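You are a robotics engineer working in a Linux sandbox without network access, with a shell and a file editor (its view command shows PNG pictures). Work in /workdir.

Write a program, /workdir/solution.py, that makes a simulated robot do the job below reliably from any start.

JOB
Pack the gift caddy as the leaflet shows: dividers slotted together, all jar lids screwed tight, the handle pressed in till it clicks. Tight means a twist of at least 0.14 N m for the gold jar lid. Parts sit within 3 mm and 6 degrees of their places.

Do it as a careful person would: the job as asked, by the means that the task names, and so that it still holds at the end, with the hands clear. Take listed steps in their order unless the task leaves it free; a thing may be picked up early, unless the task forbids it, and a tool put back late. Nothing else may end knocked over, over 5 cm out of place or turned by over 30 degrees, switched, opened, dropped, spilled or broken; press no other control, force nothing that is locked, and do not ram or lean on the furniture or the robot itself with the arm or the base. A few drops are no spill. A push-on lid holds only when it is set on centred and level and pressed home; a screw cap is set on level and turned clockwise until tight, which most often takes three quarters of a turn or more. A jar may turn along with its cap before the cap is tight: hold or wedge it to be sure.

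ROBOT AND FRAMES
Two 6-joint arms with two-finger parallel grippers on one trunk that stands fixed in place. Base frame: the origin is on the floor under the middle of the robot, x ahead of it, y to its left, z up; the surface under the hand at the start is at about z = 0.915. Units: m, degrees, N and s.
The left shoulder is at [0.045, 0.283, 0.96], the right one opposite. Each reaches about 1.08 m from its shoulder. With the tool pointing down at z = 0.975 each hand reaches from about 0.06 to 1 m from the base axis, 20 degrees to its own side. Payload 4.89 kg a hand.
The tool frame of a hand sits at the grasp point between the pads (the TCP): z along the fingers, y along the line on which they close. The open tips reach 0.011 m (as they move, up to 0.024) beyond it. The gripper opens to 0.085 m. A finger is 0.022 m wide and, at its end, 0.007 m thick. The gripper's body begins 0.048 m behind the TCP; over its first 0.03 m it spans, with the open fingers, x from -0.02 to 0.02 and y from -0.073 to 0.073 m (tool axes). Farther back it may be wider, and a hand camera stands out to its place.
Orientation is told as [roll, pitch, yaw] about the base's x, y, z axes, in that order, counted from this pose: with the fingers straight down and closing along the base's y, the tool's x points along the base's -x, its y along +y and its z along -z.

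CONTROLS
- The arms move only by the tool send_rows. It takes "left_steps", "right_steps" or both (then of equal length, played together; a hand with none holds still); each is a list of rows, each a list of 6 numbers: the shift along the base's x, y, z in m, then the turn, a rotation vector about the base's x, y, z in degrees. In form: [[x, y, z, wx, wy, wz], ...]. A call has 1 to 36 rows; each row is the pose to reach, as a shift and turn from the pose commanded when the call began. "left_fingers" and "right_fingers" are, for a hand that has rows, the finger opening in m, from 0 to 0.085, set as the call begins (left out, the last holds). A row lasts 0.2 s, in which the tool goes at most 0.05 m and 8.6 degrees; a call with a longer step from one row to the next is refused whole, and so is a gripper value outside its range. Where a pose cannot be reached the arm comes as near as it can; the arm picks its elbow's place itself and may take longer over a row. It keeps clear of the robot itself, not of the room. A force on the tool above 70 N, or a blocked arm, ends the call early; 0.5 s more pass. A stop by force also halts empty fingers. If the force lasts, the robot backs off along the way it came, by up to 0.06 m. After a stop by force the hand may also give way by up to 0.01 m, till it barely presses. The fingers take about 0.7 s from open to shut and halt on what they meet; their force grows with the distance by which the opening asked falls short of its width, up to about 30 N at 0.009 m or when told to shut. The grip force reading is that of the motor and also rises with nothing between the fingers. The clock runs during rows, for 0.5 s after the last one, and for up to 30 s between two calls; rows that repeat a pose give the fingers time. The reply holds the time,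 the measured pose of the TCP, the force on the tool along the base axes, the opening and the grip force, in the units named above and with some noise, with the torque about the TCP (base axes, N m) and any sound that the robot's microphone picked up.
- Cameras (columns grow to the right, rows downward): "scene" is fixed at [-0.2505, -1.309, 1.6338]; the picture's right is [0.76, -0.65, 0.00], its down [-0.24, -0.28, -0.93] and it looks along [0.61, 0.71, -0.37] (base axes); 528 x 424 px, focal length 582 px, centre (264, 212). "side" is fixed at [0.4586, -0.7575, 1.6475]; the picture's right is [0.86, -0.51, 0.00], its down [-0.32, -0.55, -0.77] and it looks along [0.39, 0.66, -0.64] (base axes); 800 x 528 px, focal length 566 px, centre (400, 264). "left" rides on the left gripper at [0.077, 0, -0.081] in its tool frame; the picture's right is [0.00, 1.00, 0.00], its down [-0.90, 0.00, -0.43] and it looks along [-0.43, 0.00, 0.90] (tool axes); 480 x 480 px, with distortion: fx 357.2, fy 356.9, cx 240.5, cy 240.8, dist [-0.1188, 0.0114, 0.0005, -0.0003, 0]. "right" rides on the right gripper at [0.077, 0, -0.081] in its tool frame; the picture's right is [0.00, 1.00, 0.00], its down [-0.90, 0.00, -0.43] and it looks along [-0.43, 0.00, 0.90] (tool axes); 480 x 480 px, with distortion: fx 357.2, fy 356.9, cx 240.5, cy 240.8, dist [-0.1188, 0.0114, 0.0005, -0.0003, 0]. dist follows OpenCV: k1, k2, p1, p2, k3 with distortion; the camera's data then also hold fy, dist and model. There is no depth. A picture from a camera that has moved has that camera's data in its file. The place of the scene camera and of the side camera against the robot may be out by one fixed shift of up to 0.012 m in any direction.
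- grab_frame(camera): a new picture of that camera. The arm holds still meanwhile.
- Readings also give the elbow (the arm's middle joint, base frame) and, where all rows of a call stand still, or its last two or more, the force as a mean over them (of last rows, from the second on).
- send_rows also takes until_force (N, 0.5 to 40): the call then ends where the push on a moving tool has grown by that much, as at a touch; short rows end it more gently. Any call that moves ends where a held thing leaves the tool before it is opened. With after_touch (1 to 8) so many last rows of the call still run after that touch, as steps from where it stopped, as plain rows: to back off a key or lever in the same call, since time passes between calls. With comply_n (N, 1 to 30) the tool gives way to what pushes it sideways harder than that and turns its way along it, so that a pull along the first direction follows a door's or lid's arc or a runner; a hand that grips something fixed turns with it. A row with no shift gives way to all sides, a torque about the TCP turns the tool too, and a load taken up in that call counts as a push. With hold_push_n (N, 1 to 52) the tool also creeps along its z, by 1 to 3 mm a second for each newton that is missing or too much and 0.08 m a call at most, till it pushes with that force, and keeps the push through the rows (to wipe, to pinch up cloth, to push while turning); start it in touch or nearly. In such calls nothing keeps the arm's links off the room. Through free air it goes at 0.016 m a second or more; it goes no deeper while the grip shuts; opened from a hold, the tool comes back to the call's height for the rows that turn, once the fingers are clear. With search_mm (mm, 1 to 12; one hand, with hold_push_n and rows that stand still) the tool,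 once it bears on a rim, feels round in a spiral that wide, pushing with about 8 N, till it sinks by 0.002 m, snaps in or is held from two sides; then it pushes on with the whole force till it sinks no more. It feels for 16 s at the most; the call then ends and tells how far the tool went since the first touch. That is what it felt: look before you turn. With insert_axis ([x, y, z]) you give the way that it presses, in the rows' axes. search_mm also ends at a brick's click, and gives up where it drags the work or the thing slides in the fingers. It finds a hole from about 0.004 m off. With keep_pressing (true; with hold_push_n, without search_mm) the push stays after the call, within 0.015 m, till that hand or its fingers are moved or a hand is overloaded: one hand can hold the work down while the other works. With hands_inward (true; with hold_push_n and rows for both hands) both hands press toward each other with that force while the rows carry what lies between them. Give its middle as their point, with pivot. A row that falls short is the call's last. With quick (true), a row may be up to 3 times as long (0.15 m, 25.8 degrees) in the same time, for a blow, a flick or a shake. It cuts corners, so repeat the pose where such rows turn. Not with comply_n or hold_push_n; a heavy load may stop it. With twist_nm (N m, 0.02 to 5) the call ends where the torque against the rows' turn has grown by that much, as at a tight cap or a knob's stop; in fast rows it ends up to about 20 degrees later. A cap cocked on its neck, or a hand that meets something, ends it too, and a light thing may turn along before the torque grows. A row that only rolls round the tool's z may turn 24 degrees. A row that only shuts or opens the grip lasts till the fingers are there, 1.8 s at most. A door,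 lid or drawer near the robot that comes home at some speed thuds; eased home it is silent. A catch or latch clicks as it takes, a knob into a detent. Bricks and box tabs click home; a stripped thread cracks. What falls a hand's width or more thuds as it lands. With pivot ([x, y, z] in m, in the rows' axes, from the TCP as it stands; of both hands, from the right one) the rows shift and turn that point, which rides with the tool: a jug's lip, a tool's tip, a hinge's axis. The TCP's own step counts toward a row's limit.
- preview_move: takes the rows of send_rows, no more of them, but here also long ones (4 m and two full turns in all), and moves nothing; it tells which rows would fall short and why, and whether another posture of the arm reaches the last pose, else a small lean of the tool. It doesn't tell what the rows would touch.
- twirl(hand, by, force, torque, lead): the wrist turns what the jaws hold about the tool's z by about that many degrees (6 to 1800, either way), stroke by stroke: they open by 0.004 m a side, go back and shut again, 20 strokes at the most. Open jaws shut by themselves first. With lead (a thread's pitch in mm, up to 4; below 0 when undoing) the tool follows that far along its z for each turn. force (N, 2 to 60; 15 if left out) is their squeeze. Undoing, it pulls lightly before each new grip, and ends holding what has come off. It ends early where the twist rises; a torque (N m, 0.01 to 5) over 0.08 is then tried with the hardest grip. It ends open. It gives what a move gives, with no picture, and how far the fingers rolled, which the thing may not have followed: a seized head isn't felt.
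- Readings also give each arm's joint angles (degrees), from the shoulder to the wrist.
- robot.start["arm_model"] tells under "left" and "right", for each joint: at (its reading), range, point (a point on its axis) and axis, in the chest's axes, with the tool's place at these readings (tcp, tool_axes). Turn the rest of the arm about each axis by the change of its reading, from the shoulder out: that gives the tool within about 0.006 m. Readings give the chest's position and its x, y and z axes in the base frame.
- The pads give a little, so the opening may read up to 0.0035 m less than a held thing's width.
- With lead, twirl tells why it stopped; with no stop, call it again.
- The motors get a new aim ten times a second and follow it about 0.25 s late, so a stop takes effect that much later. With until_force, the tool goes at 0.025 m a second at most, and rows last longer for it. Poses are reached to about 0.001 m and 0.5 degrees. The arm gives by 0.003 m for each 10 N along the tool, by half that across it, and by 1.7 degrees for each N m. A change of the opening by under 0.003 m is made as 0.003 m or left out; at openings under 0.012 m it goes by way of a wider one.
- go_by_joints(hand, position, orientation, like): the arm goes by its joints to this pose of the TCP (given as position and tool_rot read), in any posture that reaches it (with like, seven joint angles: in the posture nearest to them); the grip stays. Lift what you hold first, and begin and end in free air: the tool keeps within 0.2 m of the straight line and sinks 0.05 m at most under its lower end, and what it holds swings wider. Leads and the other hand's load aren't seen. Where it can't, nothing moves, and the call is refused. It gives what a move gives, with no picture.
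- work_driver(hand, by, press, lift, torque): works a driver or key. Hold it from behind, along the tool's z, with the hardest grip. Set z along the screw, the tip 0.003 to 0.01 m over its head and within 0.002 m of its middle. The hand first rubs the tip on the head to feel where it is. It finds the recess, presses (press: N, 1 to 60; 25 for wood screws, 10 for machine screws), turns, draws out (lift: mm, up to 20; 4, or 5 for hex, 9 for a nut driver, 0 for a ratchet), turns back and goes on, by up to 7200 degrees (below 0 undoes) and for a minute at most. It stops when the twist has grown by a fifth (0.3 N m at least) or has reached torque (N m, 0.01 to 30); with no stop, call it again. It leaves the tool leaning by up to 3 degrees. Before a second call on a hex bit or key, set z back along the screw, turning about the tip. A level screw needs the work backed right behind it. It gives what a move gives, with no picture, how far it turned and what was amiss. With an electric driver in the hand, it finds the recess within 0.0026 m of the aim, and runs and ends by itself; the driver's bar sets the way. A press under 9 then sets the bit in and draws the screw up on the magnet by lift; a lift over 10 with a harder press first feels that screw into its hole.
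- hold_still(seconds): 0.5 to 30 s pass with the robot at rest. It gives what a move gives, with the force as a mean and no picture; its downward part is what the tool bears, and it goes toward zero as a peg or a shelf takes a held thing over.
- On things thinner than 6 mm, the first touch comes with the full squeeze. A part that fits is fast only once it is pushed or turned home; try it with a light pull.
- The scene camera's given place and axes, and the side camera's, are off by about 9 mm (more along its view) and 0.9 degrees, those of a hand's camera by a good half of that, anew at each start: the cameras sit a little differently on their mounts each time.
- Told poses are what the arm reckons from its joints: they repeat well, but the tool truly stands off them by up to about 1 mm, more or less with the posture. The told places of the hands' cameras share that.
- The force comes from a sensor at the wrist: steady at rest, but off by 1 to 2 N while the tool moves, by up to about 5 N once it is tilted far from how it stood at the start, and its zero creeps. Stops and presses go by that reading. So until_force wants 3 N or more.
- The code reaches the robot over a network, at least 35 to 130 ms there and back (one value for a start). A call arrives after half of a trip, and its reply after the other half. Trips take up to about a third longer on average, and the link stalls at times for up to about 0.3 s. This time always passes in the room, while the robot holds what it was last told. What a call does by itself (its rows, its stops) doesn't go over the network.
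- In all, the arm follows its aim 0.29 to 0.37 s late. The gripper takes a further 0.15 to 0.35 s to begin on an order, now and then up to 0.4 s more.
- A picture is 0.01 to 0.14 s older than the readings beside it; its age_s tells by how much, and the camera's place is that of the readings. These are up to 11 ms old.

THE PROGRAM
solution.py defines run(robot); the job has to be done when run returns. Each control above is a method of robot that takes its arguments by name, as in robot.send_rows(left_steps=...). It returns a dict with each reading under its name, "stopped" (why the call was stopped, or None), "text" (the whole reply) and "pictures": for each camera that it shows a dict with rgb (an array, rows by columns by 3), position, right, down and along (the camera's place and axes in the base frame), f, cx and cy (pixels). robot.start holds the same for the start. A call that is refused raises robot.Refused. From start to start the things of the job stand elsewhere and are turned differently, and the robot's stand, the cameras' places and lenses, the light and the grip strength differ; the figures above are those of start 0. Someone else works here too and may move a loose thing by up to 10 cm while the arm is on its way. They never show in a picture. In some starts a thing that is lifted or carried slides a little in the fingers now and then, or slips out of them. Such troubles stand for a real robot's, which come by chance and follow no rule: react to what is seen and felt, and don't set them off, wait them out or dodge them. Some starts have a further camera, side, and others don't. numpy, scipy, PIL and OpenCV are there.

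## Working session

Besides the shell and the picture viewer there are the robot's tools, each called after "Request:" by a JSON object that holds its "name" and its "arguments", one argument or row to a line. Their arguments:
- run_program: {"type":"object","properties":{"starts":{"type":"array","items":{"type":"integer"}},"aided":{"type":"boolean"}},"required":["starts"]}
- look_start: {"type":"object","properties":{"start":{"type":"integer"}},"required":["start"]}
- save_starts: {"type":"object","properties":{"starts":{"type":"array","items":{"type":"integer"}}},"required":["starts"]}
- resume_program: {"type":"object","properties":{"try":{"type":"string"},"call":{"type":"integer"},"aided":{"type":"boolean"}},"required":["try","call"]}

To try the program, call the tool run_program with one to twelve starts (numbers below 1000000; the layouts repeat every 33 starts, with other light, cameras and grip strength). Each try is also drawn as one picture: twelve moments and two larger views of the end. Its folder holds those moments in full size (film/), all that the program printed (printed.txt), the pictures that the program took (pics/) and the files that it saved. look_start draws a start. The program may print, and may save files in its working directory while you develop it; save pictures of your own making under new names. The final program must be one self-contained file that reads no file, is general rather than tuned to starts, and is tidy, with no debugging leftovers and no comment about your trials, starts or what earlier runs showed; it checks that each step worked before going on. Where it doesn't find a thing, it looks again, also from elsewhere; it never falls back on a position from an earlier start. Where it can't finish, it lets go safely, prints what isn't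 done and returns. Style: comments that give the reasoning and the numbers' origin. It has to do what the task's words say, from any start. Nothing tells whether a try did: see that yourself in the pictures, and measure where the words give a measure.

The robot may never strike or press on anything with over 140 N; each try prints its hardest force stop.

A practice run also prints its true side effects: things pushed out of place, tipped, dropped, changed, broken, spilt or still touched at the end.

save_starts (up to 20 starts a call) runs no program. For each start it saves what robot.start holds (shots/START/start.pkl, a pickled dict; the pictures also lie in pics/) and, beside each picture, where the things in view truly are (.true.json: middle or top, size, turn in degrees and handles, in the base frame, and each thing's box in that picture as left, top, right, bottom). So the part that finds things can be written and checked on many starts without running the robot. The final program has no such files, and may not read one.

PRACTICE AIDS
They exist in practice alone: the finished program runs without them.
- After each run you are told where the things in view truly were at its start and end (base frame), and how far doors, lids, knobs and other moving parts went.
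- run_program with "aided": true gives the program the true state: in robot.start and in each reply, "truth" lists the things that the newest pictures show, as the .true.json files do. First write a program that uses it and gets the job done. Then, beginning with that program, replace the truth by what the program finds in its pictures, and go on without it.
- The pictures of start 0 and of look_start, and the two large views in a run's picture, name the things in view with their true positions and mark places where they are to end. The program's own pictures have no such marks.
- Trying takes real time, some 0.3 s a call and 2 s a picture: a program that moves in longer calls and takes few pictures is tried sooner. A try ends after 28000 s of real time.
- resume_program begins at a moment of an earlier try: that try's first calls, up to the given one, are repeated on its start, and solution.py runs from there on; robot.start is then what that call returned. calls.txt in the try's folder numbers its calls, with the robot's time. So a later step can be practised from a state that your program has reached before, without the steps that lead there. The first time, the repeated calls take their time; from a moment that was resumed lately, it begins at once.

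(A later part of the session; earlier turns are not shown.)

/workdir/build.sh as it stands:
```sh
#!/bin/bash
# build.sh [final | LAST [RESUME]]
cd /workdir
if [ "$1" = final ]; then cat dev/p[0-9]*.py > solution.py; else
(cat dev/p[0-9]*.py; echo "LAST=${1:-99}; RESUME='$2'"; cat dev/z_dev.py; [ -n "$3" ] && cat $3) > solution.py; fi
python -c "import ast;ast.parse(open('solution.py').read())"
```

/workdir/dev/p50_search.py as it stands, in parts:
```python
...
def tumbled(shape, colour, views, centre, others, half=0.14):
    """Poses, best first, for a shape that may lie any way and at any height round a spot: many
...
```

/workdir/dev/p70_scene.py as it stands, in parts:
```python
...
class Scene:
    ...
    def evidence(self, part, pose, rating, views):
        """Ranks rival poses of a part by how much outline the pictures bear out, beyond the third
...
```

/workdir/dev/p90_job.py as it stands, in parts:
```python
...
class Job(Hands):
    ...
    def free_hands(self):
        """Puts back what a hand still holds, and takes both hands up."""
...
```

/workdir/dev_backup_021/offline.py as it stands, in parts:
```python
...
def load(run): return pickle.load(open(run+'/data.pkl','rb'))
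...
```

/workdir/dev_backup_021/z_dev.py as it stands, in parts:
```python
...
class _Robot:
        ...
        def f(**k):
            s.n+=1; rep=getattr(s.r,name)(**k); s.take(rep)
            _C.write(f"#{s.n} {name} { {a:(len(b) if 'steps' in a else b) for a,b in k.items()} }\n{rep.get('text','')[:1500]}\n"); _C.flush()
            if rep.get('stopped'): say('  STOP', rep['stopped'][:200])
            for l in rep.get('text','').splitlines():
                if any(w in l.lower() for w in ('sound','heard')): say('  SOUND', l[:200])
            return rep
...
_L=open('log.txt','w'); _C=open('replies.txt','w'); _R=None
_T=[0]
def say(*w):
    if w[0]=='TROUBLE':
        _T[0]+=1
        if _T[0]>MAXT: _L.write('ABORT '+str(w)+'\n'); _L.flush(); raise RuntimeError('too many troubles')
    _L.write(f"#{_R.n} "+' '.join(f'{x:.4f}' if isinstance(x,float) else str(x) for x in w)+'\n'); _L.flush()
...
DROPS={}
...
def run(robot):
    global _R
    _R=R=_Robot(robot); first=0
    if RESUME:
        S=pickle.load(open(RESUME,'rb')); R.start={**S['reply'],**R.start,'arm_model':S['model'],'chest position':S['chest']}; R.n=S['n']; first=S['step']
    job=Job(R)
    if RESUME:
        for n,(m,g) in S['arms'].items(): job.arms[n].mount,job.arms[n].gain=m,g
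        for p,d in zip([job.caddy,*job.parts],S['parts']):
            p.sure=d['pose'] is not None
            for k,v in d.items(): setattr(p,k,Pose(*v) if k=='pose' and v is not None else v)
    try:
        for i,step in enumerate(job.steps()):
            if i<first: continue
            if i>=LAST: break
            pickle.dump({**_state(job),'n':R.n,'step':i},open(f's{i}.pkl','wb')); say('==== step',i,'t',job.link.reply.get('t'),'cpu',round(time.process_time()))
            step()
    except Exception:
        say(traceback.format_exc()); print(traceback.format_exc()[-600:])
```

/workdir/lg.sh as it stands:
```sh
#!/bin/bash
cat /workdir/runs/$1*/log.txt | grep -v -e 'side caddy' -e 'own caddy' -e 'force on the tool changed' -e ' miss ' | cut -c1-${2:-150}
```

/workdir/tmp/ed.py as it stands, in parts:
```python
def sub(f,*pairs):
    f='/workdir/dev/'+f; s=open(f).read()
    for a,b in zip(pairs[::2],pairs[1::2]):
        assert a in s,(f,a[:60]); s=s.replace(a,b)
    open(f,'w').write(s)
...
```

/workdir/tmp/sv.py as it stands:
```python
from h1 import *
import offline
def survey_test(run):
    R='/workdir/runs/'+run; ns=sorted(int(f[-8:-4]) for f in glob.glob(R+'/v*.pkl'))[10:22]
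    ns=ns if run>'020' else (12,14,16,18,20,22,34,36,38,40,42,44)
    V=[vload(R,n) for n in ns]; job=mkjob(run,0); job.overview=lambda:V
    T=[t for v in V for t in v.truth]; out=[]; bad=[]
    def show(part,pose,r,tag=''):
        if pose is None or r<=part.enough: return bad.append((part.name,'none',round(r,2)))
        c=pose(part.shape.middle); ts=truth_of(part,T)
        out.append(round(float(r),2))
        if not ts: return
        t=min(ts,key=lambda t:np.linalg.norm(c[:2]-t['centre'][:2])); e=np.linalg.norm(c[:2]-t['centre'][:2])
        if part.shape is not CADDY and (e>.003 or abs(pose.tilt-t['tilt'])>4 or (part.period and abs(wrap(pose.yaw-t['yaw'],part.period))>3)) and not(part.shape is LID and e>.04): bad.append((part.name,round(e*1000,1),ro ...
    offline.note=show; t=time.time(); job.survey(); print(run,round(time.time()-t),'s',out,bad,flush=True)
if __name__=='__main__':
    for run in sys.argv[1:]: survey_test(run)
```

```bash
cd /workdir/tmp && sleep 40; tr -d '\0' < sv1.txt | cut -c1-250; python - <<'E'
import glob,pickle,numpy as np
for run in ('019_start2','019_start5'):
    fs=sorted(glob.glob(f'/workdir/runs/{run}/v*.pkl'))[:26]
    print([(int(f[-8:-4]),pickle.load(open(f,'rb'))['arm'][0],bool(pickle.load(open(f,'rb'))['mount'].any())) for f in fs])
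E
```

```text
017_start1 25 s [0.58, 0.42, 0.48, 0.27, 0.35, 0.44, 0.39, 0.43, 0.44, 0.78, 0.7, 0.75, 0.64, 0.46, 0.61, 0.52, 0.47, 0.76] []
017_start3 25 s [0.46, 0.45, 0.49, 0.3, 0.46, 0.52, 0.4, 0.49, 0.48, 0.82, 0.8, 0.78, 0.76, 0.49, 0.6, 0.43, 0.41, 0.74] []
019_start5 32 s [0.28, 0.26, 0.48, 0.32, 0.35, 0.39, 0.42] [('cocoa tin', np.float64(5.2), 0, 0, -3), ('tea tin', 'none', np.float64(0.09)), ('maple syrup', 'none', np.float64(0.19)), ('strawberry jar', np.float64(9.6), 0, 0, 83), ('blueberry jar', '
[(2, 'l', False), (4, 'l', False), (6, 'l', False), (8, 'l', False), (10, 'l', False), (12, 'l', False), (14, 'l', False), (16, 'l', False), (18, 'l', False), (20, 'l', False), (22, 'r', False), (24, 'r', False), (26, 'r', False), (28, 'r', False), (30, 'r', False), (32, 'r', False), (34, 'r', False), (36, 'r', False), (38, 'r', False), (40, 'r', False), (43, 'l', False), (45, 'l', False), (47, 'l', False), (49, 'l', False), (51, 'l', False), (53, 'l', False)]
[(2, 'l', False), (4, 'l', False), (6, 'l', False), (8, 'l', False), (10, 'l', False), (12, 'l', False), (14, 'l', False), (16, 'l', False), (18, 'l', False), (20, 'l', False), (22, 'r', False), (24, 'r', False), (26, 'r', False), (28, 'r', False), (30, 'r', False), (32, 'r', False), (34, 'r', False), (36, 'r', False), (38, 'r', False), (40, 'r', False), (43, 'l', False), (45, 'l', False), (47, 'l', False), (49, 'l', False), (51, 'l', False), (53, 'l', False)]
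```

```bash
cd /workdir && grep '==== step' runs/022_start0/log.txt | awk '{printf "%s:%s ", $4,$1}'; cd tmp && python - <<'E'
from ed import *
sub('z_dev.py','''    if w[0]=='TROUBLE':
        _T[0]+=1
''','''    if w[0]=='TROUBLE' and '(test)' not in str(w[1]):
        _T[0]+=1; _T[1]+=1
        if _T[1]>MAXP: _L.write('SKIP '+str(w)+'\\n'); _L.flush(); raise _Skip()
''','_T=[0]','_T=[0,0]; MAXP=3\nclass _Skip(Exception): pass',
'''            step()
    except Exception:
        say(traceback.format_exc()); print(traceback.format_exc()[-600:])''','''            _T[1]=0
            try: step()
            except _Skip: job.free_hands()
    except Exception:
        say(traceback.format_exc()[-900:]); print(traceback.format_exc()[-200:])''')
E
cd .. && cat > dev/x9.py <<'E'
DROPS.update({'long divider':[0.55],'short divider 1':[-4],'short divider 2':[-8],'short divider 3':[0.4]})
E
./build.sh 6 /workdir/runs/022_start0/s2.pkl dev/x9.py
```

```text
0:#0 1:#46 2:#63 3:#86 4:#108 5:#129 6:#150 7:#170 8:#190 9:#211 10:#248 11:#268 12:#287 13:#307 14:#327 15:#396 16:#455 17:#514 18:#581 19:#584 20:#586 21:#589 22:#592 23:#595 24:#597 25:#599 26:#627 
```

Request:
{"name": "resume_program", "arguments": {
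  "try": "022_start0",
  "call": 63,
  "aided": true
}}

```text
start 0: the program ran to its end; ended at 603 s after 182 calls; force stops 0; side effects: none; picture: runs/023_start0/film.png
truly, at the start (base frame, m): pine gift caddy middle [0.733, 0.084, 0.983], turned -172.0 degrees; long card divider middle [0.884, 0.473, 0.945], turned -81.0 degrees; short card divider middle [0.814, 0.533, 0.945], turned -81.0 degrees; short card divider middle [0.76, 0.524, 0.945], turned -81.0 degrees; short card divider middle [0.705, 0.515, 0.945], turned -81.0 degrees; strawberry jam jar middle [0.853, -0.345, 0.957], turned -85.0 degrees; apricot jam jar middle [0.841, -0.206, 0.957], turned -85.0 degrees; blueberry jam jar middle [0.85, -0.443, 0.957], turned 177.0 degrees; mint jelly jar middle [0.847, -0.276, 0.957], turned -85.0 degrees; maple syrup bottle middle [0.92, -0.234, 0.97], turned -85.0 degrees; blue tea tin middle [0.766, 0.378, 0.962], turned -81.0 degrees; teal cocoa tin middle [0.841, 0.39, 0.962], turned -81.0 degrees; honey bottle middle [0.917, -0.4, 0.97], turned 97.0 degrees; gold jar lid middle [0.769, -0.212, 0.93], turned -85.0 degrees; gold jar lid middle [0.775, -0.282, 0.93], turned -85.0 degrees; gold jar lid middle [0.781, -0.352, 0.93], turned -85.0 degrees
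truly, at the end (base frame, m): pine gift caddy middle [0.585, 0.03, 0.983], turned 90.0 degrees; long card divider middle [0.586, 0.03, 0.944], turned 90.0 degrees; short card divider middle [0.586, 0.03, 0.944], turned -180.0 degrees; short card divider middle [0.585, 0.09, 0.944], turned -180.0 degrees; short card divider middle [0.586, -0.03, 0.944], turned -180.0 degrees; strawberry jam jar middle [0.853, -0.345, 0.957], turned -85.0 degrees; apricot jam jar middle [0.841, -0.206, 0.957], turned -85.0 degrees; blueberry jam jar middle [0.85, -0.443, 0.957], turned 177.0 degrees; mint jelly jar middle [0.847, -0.276, 0.957], turned -85.0 degrees; maple syrup bottle middle [0.92, -0.234, 0.97], turned -85.0 degrees; blue tea tin middle [0.766, 0.378, 0.962], turned -81.0 degrees; teal cocoa tin middle [0.841, 0.39, 0.962], turned -81.0 degrees; honey bottle middle [0.917, -0.4, 0.97], turned 97.0 degrees; gold jar lid middle [0.769, -0.212, 0.93], turned -85.0 degrees; gold jar lid middle [0.775, -0.282, 0.93], turned -85.0 degrees; gold jar lid middle [0.781, -0.352, 0.93], turned -85.0 degrees
```

```bash
cd /workdir; ./lg.sh 023 190 | grep -v -e 'seat error' -e 'held .* r=[0-9.]* \[[^]]*\]$' | head -90
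```

```text
#63 ==== step 2 t 135.9000 cpu 1
#63 plan long divider 0.9900 left [99. -0. -0.  0.] [-90.   0.  -0.   0.] 0
#67 hover long divider r=0.85 [0.8839 0.4731 0.924 ] 99.2 t0.0 err [-0.1  0.1 -0. ] 0.2 tilt 0
#71 grip long divider 0.0029 t 156.5000
#74 TROUBLE the long divider was dropped (test) at 33/61 [0.787  0.1685 0.9667] t 167.2000
#83 rivals [(0.63, 0, 294), (0.17, 90, 35), (0.64, 0, 296), (0.63, 0, 295), (0.54, 180, 254), (0.64, 0, 295), (0.54, 180, 254), (0.54, 180, 255), (0.55, 180, 256), (0.14, 90, 13), (0.54, 180
#83  long divider r=0.64 [0.7891 0.1766 0.915 ] 21.5 t0.0 err [ 0.1  0.6 -0. ] 0.5 tilt 0
#83 plan long divider 0.3400 left [22.  0.  0. -0.] [-90.   0.  -0.   0.] 0
#86 hover long divider r=0.62 [0.7892 0.1767 0.915 ] 21.5 t0.0 err [ 0.2  0.7 -0. ] 0.5 tilt 0
#90 grip long divider 0.0029 t 208.0000
#94 held long divider r=0.62 [0.5869 0.0294 0.9794] -54.5 t0.1 err [-0.  -0.6 -0.6] -0.5 tilt 0
#97 slew None
#100 down [ 0.3318  0.2155 -1.207 ] [ 0.8 -0.2  0.8]
#105 packed long divider r=0.75 [0.5848 0.03   0.9229] -89.6 t0.0 err [-0.2 -0.  -0.1] 0.4 tilt 0
#105 ==== step 3 t 242.1000 cpu 12
#105 plan short divider 1 1.6400 left [99. -8. -1.  0.] [ 0. -0.  8.  0.] 0
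#109 hover short divider 1 r=0.88 [0.7049 0.5158 0.924 ] 99.1 t0.0 err [-0.1  0.8 -0.1] 0.1 tilt 0
#113 grip short divider 1 0.0029 t 262.0000
#118 TROUBLE the short divider 1 was dropped (test) at 42/46 [ 0.6121 -0.0298  0.9788] t 276.2000
#127 rivals [(0.21, 0, 33), (0.03, 90, -99), (0.51, 31, 89), (0.51, 31, 90), (0.51, 31, 90), (0.51, 31, 89), (0.51, 31, 90), (0.51, 31, 90), (0.21, 180, 33), (0.12, 90, -3), (0.46, 149, 83),
#127  short divider 1 r=0.51 [ 0.6902 -0.029   0.9439] 0.5 t31.2 err [ 0.1  0.  -1.2] 0.5 tilt 31
#127 plan short divider 1 2.2700 right [ 0. -0. 15.  0.] [  0.   0. -16.   0.] 0
#129 hover short divider 1 r=0.91 [ 0.6902 -0.029   0.9438] 0.5 t31.5 err [ 0.1 -0.1 -1.4] 0.5 tilt 31
#133 grip short divider 1 0.0029 t 315.6000
#137 held short divider 1 r=0.44 [ 0.5835 -0.0299  0.9783] 0.1 t0.1 err [-0.5  0.  -0.8] 0.1 tilt 0
#141 down [ 0.1943 -0.0967 -0.278 ] [-0.1 -0.7  1.8]
#146 packed short divider 1 r=0.65 [ 0.5859 -0.0308  0.9235] 0.3 t0.1 err [-0.1 -0.9  0.4] 0.3 tilt 0
#146 ==== step 4 t 345.7000 cpu 21
#146 plan short divider 2 0.6400 left [99.  0.  0. -0.] [ 0.  0.  0. -0.] 0
#150 hover short divider 2 r=0.88 [0.8134 0.5329 0.924 ] 99.1 t0.0 err [-0.6 -0.1 -0.1] 0.1 tilt 0
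#154 grip short divider 2 0.0029 t 365.4000
#159 TROUBLE the short divider 2 was dropped (test) at 44/52 [0.7036 0.0301 0.9791] t 382.1000
#168 rivals [(0.5, 0, 124), (0.06, 90, -33), (0.5, 0, 124), (0.5, 0, 124), (0.5, 0, 125), (0.5, 0, 124), (0.5, 0, 124), (0.42, 180, 104), (0.43, 180, 104), (0.05, 90, -38), (0.43, 180, 104),
#168  short divider 2 r=0.50 [0.7308 0.031  0.915 ] 0.6 t0.0 err [-1.2  0.  -0.1] -0.4 tilt 0
#168 plan short divider 2 0.0700 left [ 1. -0. -0.  0.] [ 0.  0.  0. -0.] 0
#171 hover short divider 2 r=0.73 [0.732  0.0309 0.915 ] 0.5 t0.0 err [-0.  -0.2 -0.1] -0.5 tilt 0
#175 grip short divider 2 0.0029 t 419.8000
#179 held short divider 2 r=0.62 [0.5853 0.0296 0.9793] 0.2 t0.1 err [-0.7  0.6 -0.8] 0.2 tilt 0
#183 down [-0.256   0.0139 -0.5781] [0.3 0.1 0.7]
#188 packed short divider 2 r=0.40 [0.586  0.0303 0.923 ] 0.2 t0.0 err [ 0.1  0.3 -0.1] 0.2 tilt 0
#188 ==== step 5 t 448.2000 cpu 29
#188 plan short divider 3 1.6300 left [99. -8. -1.  0.] [ 0. -0.  8.  0.] 0
#192 hover short divider 3 r=0.87 [0.7591 0.5243 0.924 ] 99.1 t0.0 err [-0.9  0.3 -0.1] 0.1 tilt 0
#196 grip short divider 3 0.0029 t 468.4000
#200 TROUBLE the short divider 3 was dropped (test) at 19/49 [0.7521 0.2896 1.0099] t 477.2000
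#209 rivals [(0.07, 0, -28), (0.86, 90, 181), (0.06, 180, -37), (0.71, 90, 156)]
#209  short divider 3 r=0.86 [0.8389 0.2569 0.9165] -38.5 t90.0 err [-1.1  0.6  0.5] 0.5 tilt 90
#209 plan short divider 3 9.5900 left [-38.  -0.   0.   0.] [ 90.  -0. -90.   0.] 0
#212 hover short divider 3 r=0.86 [0.8395 0.2567 0.9165] -38.5 t90.0 err [-0.5  0.3  0.5] 0.5 tilt 90
#216 floor [-0.0578  0.3823 -2.243 ]
#218 grip short divider 3 0.0419 t 515.9000
#221 plan short divider 3 1.9700 right [90.  8.  0. -0.] [ 0.  0. -8.  0.] 0
#223 hover short divider 3 r=0.76 [ 0.5698 -0.1999  1.0996] 90.1 t0.2 err [-0.2  0.   0.5] 0.1 tilt 1
#227 grip short divider 3 0.0032 t 549.1000
#236 held short divider 3 r=0.44 [0.5839 0.0906 0.9755] 0.3 t2.0 err [ 0.6  0.6 -0.6] 0.3 tilt 2
#240 down [-0.3748  0.0815 -1.0756] [ 0.3 -1.3  1.5]
#245 packed short divider 3 r=0.61 [0.5882 0.0895 0.9227] 0.4 t0.1 err [ 3.2 -0.5 -0.4] 0.4 tilt 0
```

```bash
cd /workdir && cat > dev/x9.py <<'E'
MAXT=14
DROPS.update({'cocoa tin':[-2],'tea tin':[-4],'maple syrup':[-3],'honey':[-6],'strawberry jar':[-2],'apricot jar':[-1],'blueberry jar':[-3],'mint jar':[0.5],
 'lid 1':[-1],'lid 2':[-2],'lid 3':[-3],'lid 4':[-5],'handle':[-3]})
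E
./build.sh 99 /workdir/runs/022_start0/s6.pkl dev/x9.py
```

```text
(no output)
```

Request:
{"name": "resume_program", "arguments": {
  "try": "022_start0",
  "call": 150,
  "aided": true
}}

```text
start 0: the program ran to its end; ended at 1516 s after 455 calls; force stops 0; side effects: none; picture: runs/024_start0/film.png
truly, at the start (base frame, m): pine gift caddy middle [0.733, 0.084, 0.983], turned -172.0 degrees; long card divider middle [0.884, 0.473, 0.945], turned -81.0 degrees; short card divider middle [0.814, 0.533, 0.945], turned -81.0 degrees; short card divider middle [0.76, 0.524, 0.945], turned -81.0 degrees; short card divider middle [0.705, 0.515, 0.945], turned -81.0 degrees; strawberry jam jar middle [0.853, -0.345, 0.957], turned -85.0 degrees; apricot jam jar middle [0.841, -0.206, 0.957], turned -85.0 degrees; blueberry jam jar middle [0.85, -0.443, 0.957], turned 177.0 degrees; mint jelly jar middle [0.847, -0.276, 0.957], turned -85.0 degrees; maple syrup bottle middle [0.92, -0.234, 0.97], turned -85.0 degrees; blue tea tin middle [0.766, 0.378, 0.962], turned -81.0 degrees; teal cocoa tin middle [0.841, 0.39, 0.962], turned -81.0 degrees; honey bottle middle [0.917, -0.4, 0.97], turned 97.0 degrees; gold jar lid middle [0.769, -0.212, 0.93], turned -85.0 degrees; gold jar lid middle [0.775, -0.282, 0.93], turned -85.0 degrees; gold jar lid middle [0.781, -0.352, 0.93], turned -85.0 degrees
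truly, at the end (base frame, m): pine gift caddy middle [0.586, 0.03, 0.983], turned 90.0 degrees; long card divider middle [0.586, 0.03, 0.944], turned 90.0 degrees; short card divider middle [0.585, 0.03, 0.944], turned -180.0 degrees; short card divider middle [0.586, 0.09, 0.944], turned -179.0 degrees; short card divider middle [0.586, -0.03, 0.944], turned -180.0 degrees; strawberry jam jar middle [0.617, -0.06, 0.956], turned -76.0 degrees; apricot jam jar middle [0.616, 0.001, 0.956], turned 21.0 degrees; blueberry jam jar middle [0.619, 0.26, 0.948], turned -150.0 degrees; mint jelly jar middle [0.847, -0.276, 0.957], turned -85.0 degrees; maple syrup bottle middle [0.556, -0.06, 0.969], turned -88.0 degrees; blue tea tin middle [0.556, 0.0, 0.961], turned 179.0 degrees; teal cocoa tin middle [0.556, 0.061, 0.961], turned -87.0 degrees; honey bottle middle [0.555, 0.121, 0.969], turned 82.0 degrees; gold jar lid middle [0.769, -0.212, 0.93], turned -85.0 degrees; gold jar lid middle [0.775, -0.282, 0.93], turned -85.0 degrees; gold jar lid middle [0.781, -0.351, 0.93], turned -85.0 degrees
tr(w)+'\n'); _L.flush(); raise RuntimeError('too many troubles')
                                                               ^^^^^^^^^^^^^^^^^^^^^^^^^^^^^^^^^^^^^^^
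RuntimeError: too many troubles
```

```bash
cd /workdir; ./lg.sh 024 135 | grep -v -e 'seat error' -e ' held ' -e rivals -e '====' -e torque -e ' down ' -e stroke -e touch -e first -e 'held thing'| head -120
```

```text
#150 plan cocoa tin 0.0300 left [ 8.  0.  0. -0.] [ 0. -0. -0.  0.] 0
#153 hover cocoa tin r=0.57 [0.8401 0.3904 0.9239] 9.2 t0.0 err [-0.9  0.4 -0.8] 0.2 tilt 0
#157 grip cocoa tin 0.0467 t 360.3000
#162 TROUBLE the cocoa tin was dropped (test) at 41/43 [0.5546 0.0605 0.9793] t 374.8000
#171  cocoa tin r=0.45 [0.5741 0.0612 0.9528] -0.9 t47.6 err [ 0.6 -0.1 -1.1] -0.9 tilt 48
#171 plan cocoa tin 3.6900 left [ -0.   1. -24.   0.] [ 0. -0. 24.  0.] 0
#173 hover cocoa tin r=0.62 [0.5737 0.0612 0.954 ] 0.6 t47.7 err [0.1 0.1 0.1] 0.6 tilt 48
#177 grip cocoa tin 0.0467 t 412.4000
#190 packed cocoa tin r=0.52 [0.5551 0.0602 0.9226] 1.5 t0.1 err [ 0.   0.2 -1.1] 0.5 tilt 0
#190 plan tea tin 0.2200 left [ 9. -0.  0.  0.] [-90.   0.  -0.   0.] 0
#192 hover tea tin r=0.66 [0.7649 0.3785 0.924 ] 9.0 t0.0 err [-1.1  0.5 -0.8] -0.0 tilt 0
#196 grip tea tin 0.0467 t 453.8000
#200 TROUBLE the tea tin was dropped (test) at 34/38 [0.5814 0.0007 0.9789] t 465.8000
#209  tea tin r=0.55 [ 0.6362 -0.0005  0.956 ] 90.6 t51.9 err [-0.1 -0.4 -0. ] 0.6 tilt 52
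#209 plan tea tin 21.3500 right [  1.  -1. -28.   0.] [ 90. -24.  -0.   0.] 0
#211 hover tea tin r=0.59 [ 0.6348 -0.0005  0.9547] 89.9 t50.3 err [-0.9 -0.3 -0.5] -0.1 tilt 52
#214 TROUBLE the way to the tea tin is blocked [ 0.6348 -0.0005  0.9547] t 504.6000
#222  tea tin r=0.52 [ 0.6355 -0.0006  0.9555] 89.7 t51.5 err [-0.7 -0.4 -0.3] -0.3 tilt 52
#222 plan tea tin 25.6000 right [ 90.  -0. -51.   0.] [90.  0. -0.  0.] 0
#224 hover tea tin r=0.41 [ 0.6371 -0.0007  0.9554] 89.9 t51.8 err [ 0.9 -0.2 -0.5] -0.1 tilt 52
#228 grip tea tin 0.0467 t 538.2000
#241 packed tea tin r=0.83 [ 0.5565 -0.0003  0.9238] 89.4 t0.1 err [ 0.5 -0.3  0. ] 0.4 tilt 0
#241 plan maple syrup 1.1600 right [-0. -0. -8.  0.] [-10.  -1.  -8.   0.] 0
#243 hover maple syrup r=0.64 [ 0.9197 -0.2349  0.924 ] -0.0 t0.0 err [-0.3 -0.9 -0.9] 85.0 tilt 0
#247 grip maple syrup 0.0237 t 578.0000
#251   SOUND heard: thud
#252 TROUBLE the maple syrup was dropped (test) at 45/48 [ 0.5561 -0.0606  0.9989] t 592.8000
#259  maple syrup r=0.71 [ 0.5564 -0.0617  0.924 ] 0.0 t0.0 err [-0.6 -0.7  0.1] 88.0 tilt 0
#259 plan maple syrup 0.4500 right [-30.  -0.   0.   0.] [-30.   0.   0.  -0.] 0
#261 hover maple syrup r=0.77 [ 0.5563 -0.0609  0.924 ] 0.0 t0.0 err [-0.7  0.1  0.2] 88.0 tilt 0
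#265 grip maple syrup 0.0237 t 629.2000
#278 packed maple syrup r=0.88 [ 0.5566 -0.0614  0.924 ] 0.2 t0.1 err [ 0.6 -1.5  0.2] 88.2 tilt 0
#278 plan honey 1.0700 right [-10.  -1.  -8.   0.] [40.  5. -6.  0.] 0
#280 hover honey r=0.63 [ 0.9171 -0.4005  0.924 ] -0.0 t0.0 err [ 0.1 -0.5 -0.9] -97.0 tilt 0
#284 grip honey 0.0240 t 671.5000
#288   SOUND heard: thud
#289 TROUBLE the honey was dropped (test) at 57/63 [0.5553 0.1199 1.0448] t 689.4000
#296  honey r=0.24 [0.5481 0.1254 1.0195] 122.5 t170.2 err [ 1.8  0.8 -9. ] -8.5 tilt 56
#296 plan honey 7.2700 left [ 52.  21. -15.   0.] [-10.   9.  53.  -0.] 90
#298 hover honey r=0.05 [0.5507 0.1254 1.0172] 123.0 t168.8 err [  5.1  -1.  -11.1] -8.0 tilt 56
#298 TROUBLE the honey is not where it was [0.5481 0.1254 1.0195] t 736.0000
#304  honey r=0.78 [0.5787 0.12   0.9577] -103.4 t56.0 err [ 0.2  0.7 -1. ] 125.6 tilt 56
#304 plan honey 4.8500 left [ -3.   2. -32.   0.] [-70.  23.   8.  -0.] 0
#306 hover honey r=0.84 [0.5779 0.1197 0.9585] -103.6 t55.7 err [-0.4  0.6 -0.1] 125.4 tilt 56
#310 grip honey 0.0237 t 771.3000
#324 packed honey r=0.83 [0.5544 0.1219 0.9239] -179.8 t0.0 err [-0.6  0.9  0. ] 98.2 tilt 0
#324 plan strawberry jar 0.0100 right [-0.  0. -0.  0.] [30.  0.  0. -0.] 0
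#326 hover strawberry jar r=0.62 [ 0.8533 -0.3457  0.924 ] -0.0 t0.0 err [ 0.3 -0.7 -3.5] 85.0 tilt 0
#330 grip strawberry jar 0.0397 t 817.1000
#334   SOUND heard: thud
#335 TROUBLE the strawberry jar was dropped (test) at 44/46 [ 0.6162 -0.0594  0.9851] t 834.1000
#344  strawberry jar r=0.57 [ 0.6115 -0.0649  0.924 ] 60.9 t0.0 err [-0.5 -0.9 -2.5] 113.9 tilt 0
#344 plan strawberry jar 0.4800 right [51.  0. -0.  0.] [30.  0.  0. -0.] 0
#346 hover strawberry jar r=0.45 [ 0.6117 -0.0652  0.9242] 63.9 t0.1 err [-0.3 -1.2 -2.3] 116.9 tilt 0
#350 grip strawberry jar 0.0387 t 871.2000
#363 packed strawberry jar r=0.46 [ 0.6175 -0.0607  0.9243] 44.8 t0.3 err [ 0.5 -0.9 -2.2] 120.8 tilt 0
#363 plan apricot jar 0.0000 right [10. -0. -0.  0.] [30.  0.  0. -0.] 0
#365 hover apricot jar r=0.55 [ 0.8414 -0.2067  0.924 ] 0.8 t0.0 err [ 0.4 -0.7 -3.5] 85.8 tilt 0
#369 grip apricot jar 0.0397 t 909.9000
#373 TROUBLE the apricot jar was dropped (test) at 22/23 [0.6172 0.0002 0.9798] t 919.5000
#382  apricot jar r=0.48 [ 0.7383 -0.0002  0.981 ] 21.2 t180.0 
#382 plan apricot jar 8.0200 right [ 71.  34. -12.   0.] [10. -9. 53.  0.] 90
#385 hover apricot jar r=0.51 [ 0.7392 -0.0003  0.9808] 21.7 t179.9 
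#389 grip apricot jar 0.0467 t 977.2000
#402  apricot jar r=0.31 [ 0.5979 -0.261   0.9353] 101.9 t88.7 err [10.   1.6 -2. ] 1.9 tilt 90
#402 plan apricot jar 7.8000 right [  7. -10.  43.   0.] [ -0.  -0. -45.   0.] 0
#405 hover apricot jar r=0.40 [ 0.5966 -0.2623  0.9333] 103.8 t87.9 err [ 8.6  0.7 -3.6] 3.8 tilt 90
#409 grip apricot jar 0.0467 t 1037.1000
#414 plan apricot jar 0.0000 right [ 0.  0. -0.  0.] [30.  0.  0. -0.] 0
#416 hover apricot jar r=0.12 [ 0.6209 -0.2589  0.9151] 160.8 t0.0 err [ 6.9  1.1 -3.4] -17.2 tilt 180
#416 TROUBLE the apricot jar is not where it was [ 0.6198 -0.2602  0.915 ] t 1052.9000
#422  apricot jar r=0.55 [ 0.6142 -0.2604  0.981 ] 19.9 t180.0 err [ 0.2 -0.4  3.5] -158.1 tilt 180
#422 plan apricot jar 7.7400 right [ -0.  -0. -36.   0.] [10. -9. 53.  0.] 90
#425 hover apricot jar r=0.40 [ 0.6141 -0.2605  0.9808] 20.4 t179.9 err [ 0.1 -0.5  3.3] -157.6 tilt 180
#429 grip apricot jar 0.0467 t 1098.8000
#441  apricot jar r=0.45 [ 0.6508 -0.2583  0.9361] 102.5 t89.4 err [ 3.1  0.2 -1.6] 179.5 tilt 90
#441 plan apricot jar 34.3000 left [-170.   17.  -63.    0.] [-20.  -8. -23.   0.] 0
#445 TROUBLE the left arm did not get to [ 0.56 -0.28  1.09]: None [ 0.6508 -0.2583  0.9361] t 1149.8000
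#453  apricot jar r=0.35 [ 0.6001 -0.2696  0.9369] -84.5 t92.0 err [ 9.9  1.6 -2.1] -7.5 tilt 90
#453 plan apricot jar 8.2000 right [13. -7. 47.  0.] [  0.   0. -45.   0.] 0
#456 hover apricot jar r=0.30 [ 0.5929 -0.2716  0.9331] -74.4 t88.8 err [ 2.7 -0.4 -4.3] 2.6 tilt 90
#460 grip apricot jar 0.0464 t 1196.8000
#466 plan apricot jar 0.0000 right [-0.  0. -0.  0.] [30.  0.  0. -0.] 0
#468 hover apricot jar r=0.14 [ 0.6203 -0.259   0.9151] -19.3 t0.0 err [ 7.3  1.  -3.4] 151.7 tilt 180
#468 TROUBLE the apricot jar is not where it was [ 0.62   -0.2598  0.915 ] t 1215.1000
#474  apricot jar r=0.49 [ 0.6133 -0.2605  0.981 ] 30.8 t180.0 err [ 0.3 -0.5  3.5] -158.2 tilt 180
#474 plan apricot jar 7.7400 right [  1.   0. -36.   0.] [10. -9. 53.  0.] 90
#477 hover apricot jar r=0.39 [ 0.6133 -0.2602  0.981 ] 30.8 t180.0 err [ 0.3 -0.2  3.5] -158.2 tilt 180
#481 grip apricot jar 0.0464 t 1261.2000
#493  apricot jar r=0.49 [ 0.6485 -0.2555  0.9362] 99.4 t89.4 err [ 3.4 -0.4 -1.5] 179.4 tilt 90
#493 plan apricot jar 7.7300 right [  8.   9. -34.   0.] [-0.  0. 54. -0.] 0
#496 hover apricot jar r=0.40 [ 0.6483 -0.2555  0.9379] 99.9 t90.2 err [ 3.3 -0.6 -0.1] 179.9 tilt 90
#500 grip apricot jar 0.0467 t 1314.9000
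#506 plan apricot jar 0.0000 right [ 0.  0. -0.  0.] [30.  0.  0. -0.] 0
#508 hover apricot jar r=0.38 [ 0.6211 -0.2597  0.915 ] 80.8 t0.1 err [ 0.1 -0.8 -3.5] 88.8 tilt 0
#512 grip apricot jar 0.0397 t 1342.6000
#525 packed apricot jar r=0.48 [0.6167 0.0007 0.924 ] 114.8 t0.2 err [ 0.6 -0.4 -2.5] 93.8 tilt 0
#525 plan blueberry jar 0.0100 right [-10.   0.   0.  -0.] [40.  0.  0. -0.] 0
#527 hover blueberry jar r=0.49 [ 0.8494 -0.4434  0.9241] 3.0 t0.1 err [-0.7 -0.5 -3.4] -174.0 tilt 0
#531 grip blueberry jar 0.0400 t 1387.9000
#536 TROUBLE the blueberry jar was dropped (test) at 41/44 [0.6322 0.0595 0.979 ] t 1402.4000
#545  blueberry jar r=0.39 [0.7187 0.0491 0.9385] -135.5 t90.0 err [-3.9  2.  -0.5] -18.5 tilt 90
#545 plan blueberry jar 11.5400 right [-20.  32.  25.  -0.] [-20. -18. -51.   0.] 0
#549 hover blueberry jar r=0.62 [0.7196 0.048  0.9385] -135.7 t90.0 err [-3.1  0.7 -0.5] -18.7 tilt 90
#553 grip blueberry jar 0.0467 t 1453.0000
#560 TROUBLE the right arm did not get to [0.59 0.27 1.09]: None [0.6204 0.2595 0.9158] t 1471.0000
#565 TROUBLE the right arm did not get to [0.59 0.27 1.09]: None [0.6204 0.2595 0.9158] t 1476.2000
#570 TROUBLE the right arm did not get to [0.59 0.27 1.09]: None [0.6204 0.2595 0.9158] t 1481.3000
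SKIP ('TROUBLE', Trouble('the right arm did not get to [0.59 0.27 1.09]: None'), array([0.6204, 0.2595, 0.9158]), 't', 1486.4)
#578 plan mint jar 0.2400 right [-0.  0.  0. -0.] [-30.   0.   0.  -0.] 0
#580 TROUBLE the right arm did not get to [0.59 0.27 1.09]: None [ 0.847  -0.2758  0.924 ] t 1491.7000
#585 TROUBLE the right arm did not get to [0.59 0.27 1.09]: None [ 0.847  -0.2758  0.924 ] t 1497.0000
#590 TROUBLE the right arm did not get to [0.59 0.27 1.09]: None [ 0.847  -0.2758  0.924 ] t 1501.8000
SKIP ('TROUBLE', Trouble('the right arm did not get to [0.59 0.27 1.09]: None'), array([ 0.847 , -0.2758,  0.924 ]), 't', 1506.5)
#598 plan lid 1 0.0900 right [-20.   0.   0.  -0.] [30.  0.  0. -0.] 0
#600 TROUBLE the right arm did not get to [0.59 0.27 1.09]: None [ 0.7749 -0.2819  0.924 ] t 1511.5000
ABORT ('TROUBLE', Trouble('the right arm did not get to [0.59 0.27 1.09]: None'), array([ 0.7749, -0.2819,  0.924 ]), 't', 1516.2)
#605  of the above exception, another exception occurred:

Traceback (most recent call last):
```

```bash
cd /workdir; ls dev runs; wc -l dev/p*.py; cat build.sh
```

```text
dev:
offline.py
p10_motion.py
p20_view.py
p30_shapes.py
p40_fit.py
p50_search.py
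p60_parts.py
p70_scene.py
p80_hands.py
p90_job.py
x1.py
x2.py
x3.py
x4.py
x5.py
x6.py
x7.py
x8.py
x9.py
x_base.py
x_collect.py
z_dev.py

runs:
003_start10
004_start0
005_start0
005_start10
006_start13
006_start15
006_start17
006_start18
006_start19
006_start29
006_start31
006_start5
007_start5
008_start0
009_start0
010_start0
011_start0
012_start0
013_start0
014_start0
015_start0
016_start0
017_start1
017_start2
017_start3
017_start4
017_start5
017_start6
018_start1
018_start2
018_start4
018_start5
019_start2
019_start5
019_start7
020_start10
020_start4
020_start7
021_start4
022_start0
022_start18
022_start29
023_start0
024_start0
  303 dev/p10_motion.py
  193 dev/p20_view.py
  157 dev/p30_shapes.py
  114 dev/p40_fit.py
  150 dev/p50_search.py
  150 dev/p60_parts.py
  292 dev/p70_scene.py
  245 dev/p80_hands.py
  263 dev/p90_job.py
 1867 total
#!/bin/bash
# build.sh [final | LAST [RESUME]]
cd /workdir
if [ "$1" = final ]; then cat dev/p[0-9]*.py > solution.py; else
(cat dev/p[0-9]*.py; echo "LAST=${1:-99}; RESUME='$2'"; cat dev/z_dev.py; [ -n "$3" ] && cat $3) > solution.py; fi
python -c "import ast;ast.parse(open('solution.py').read())"
```

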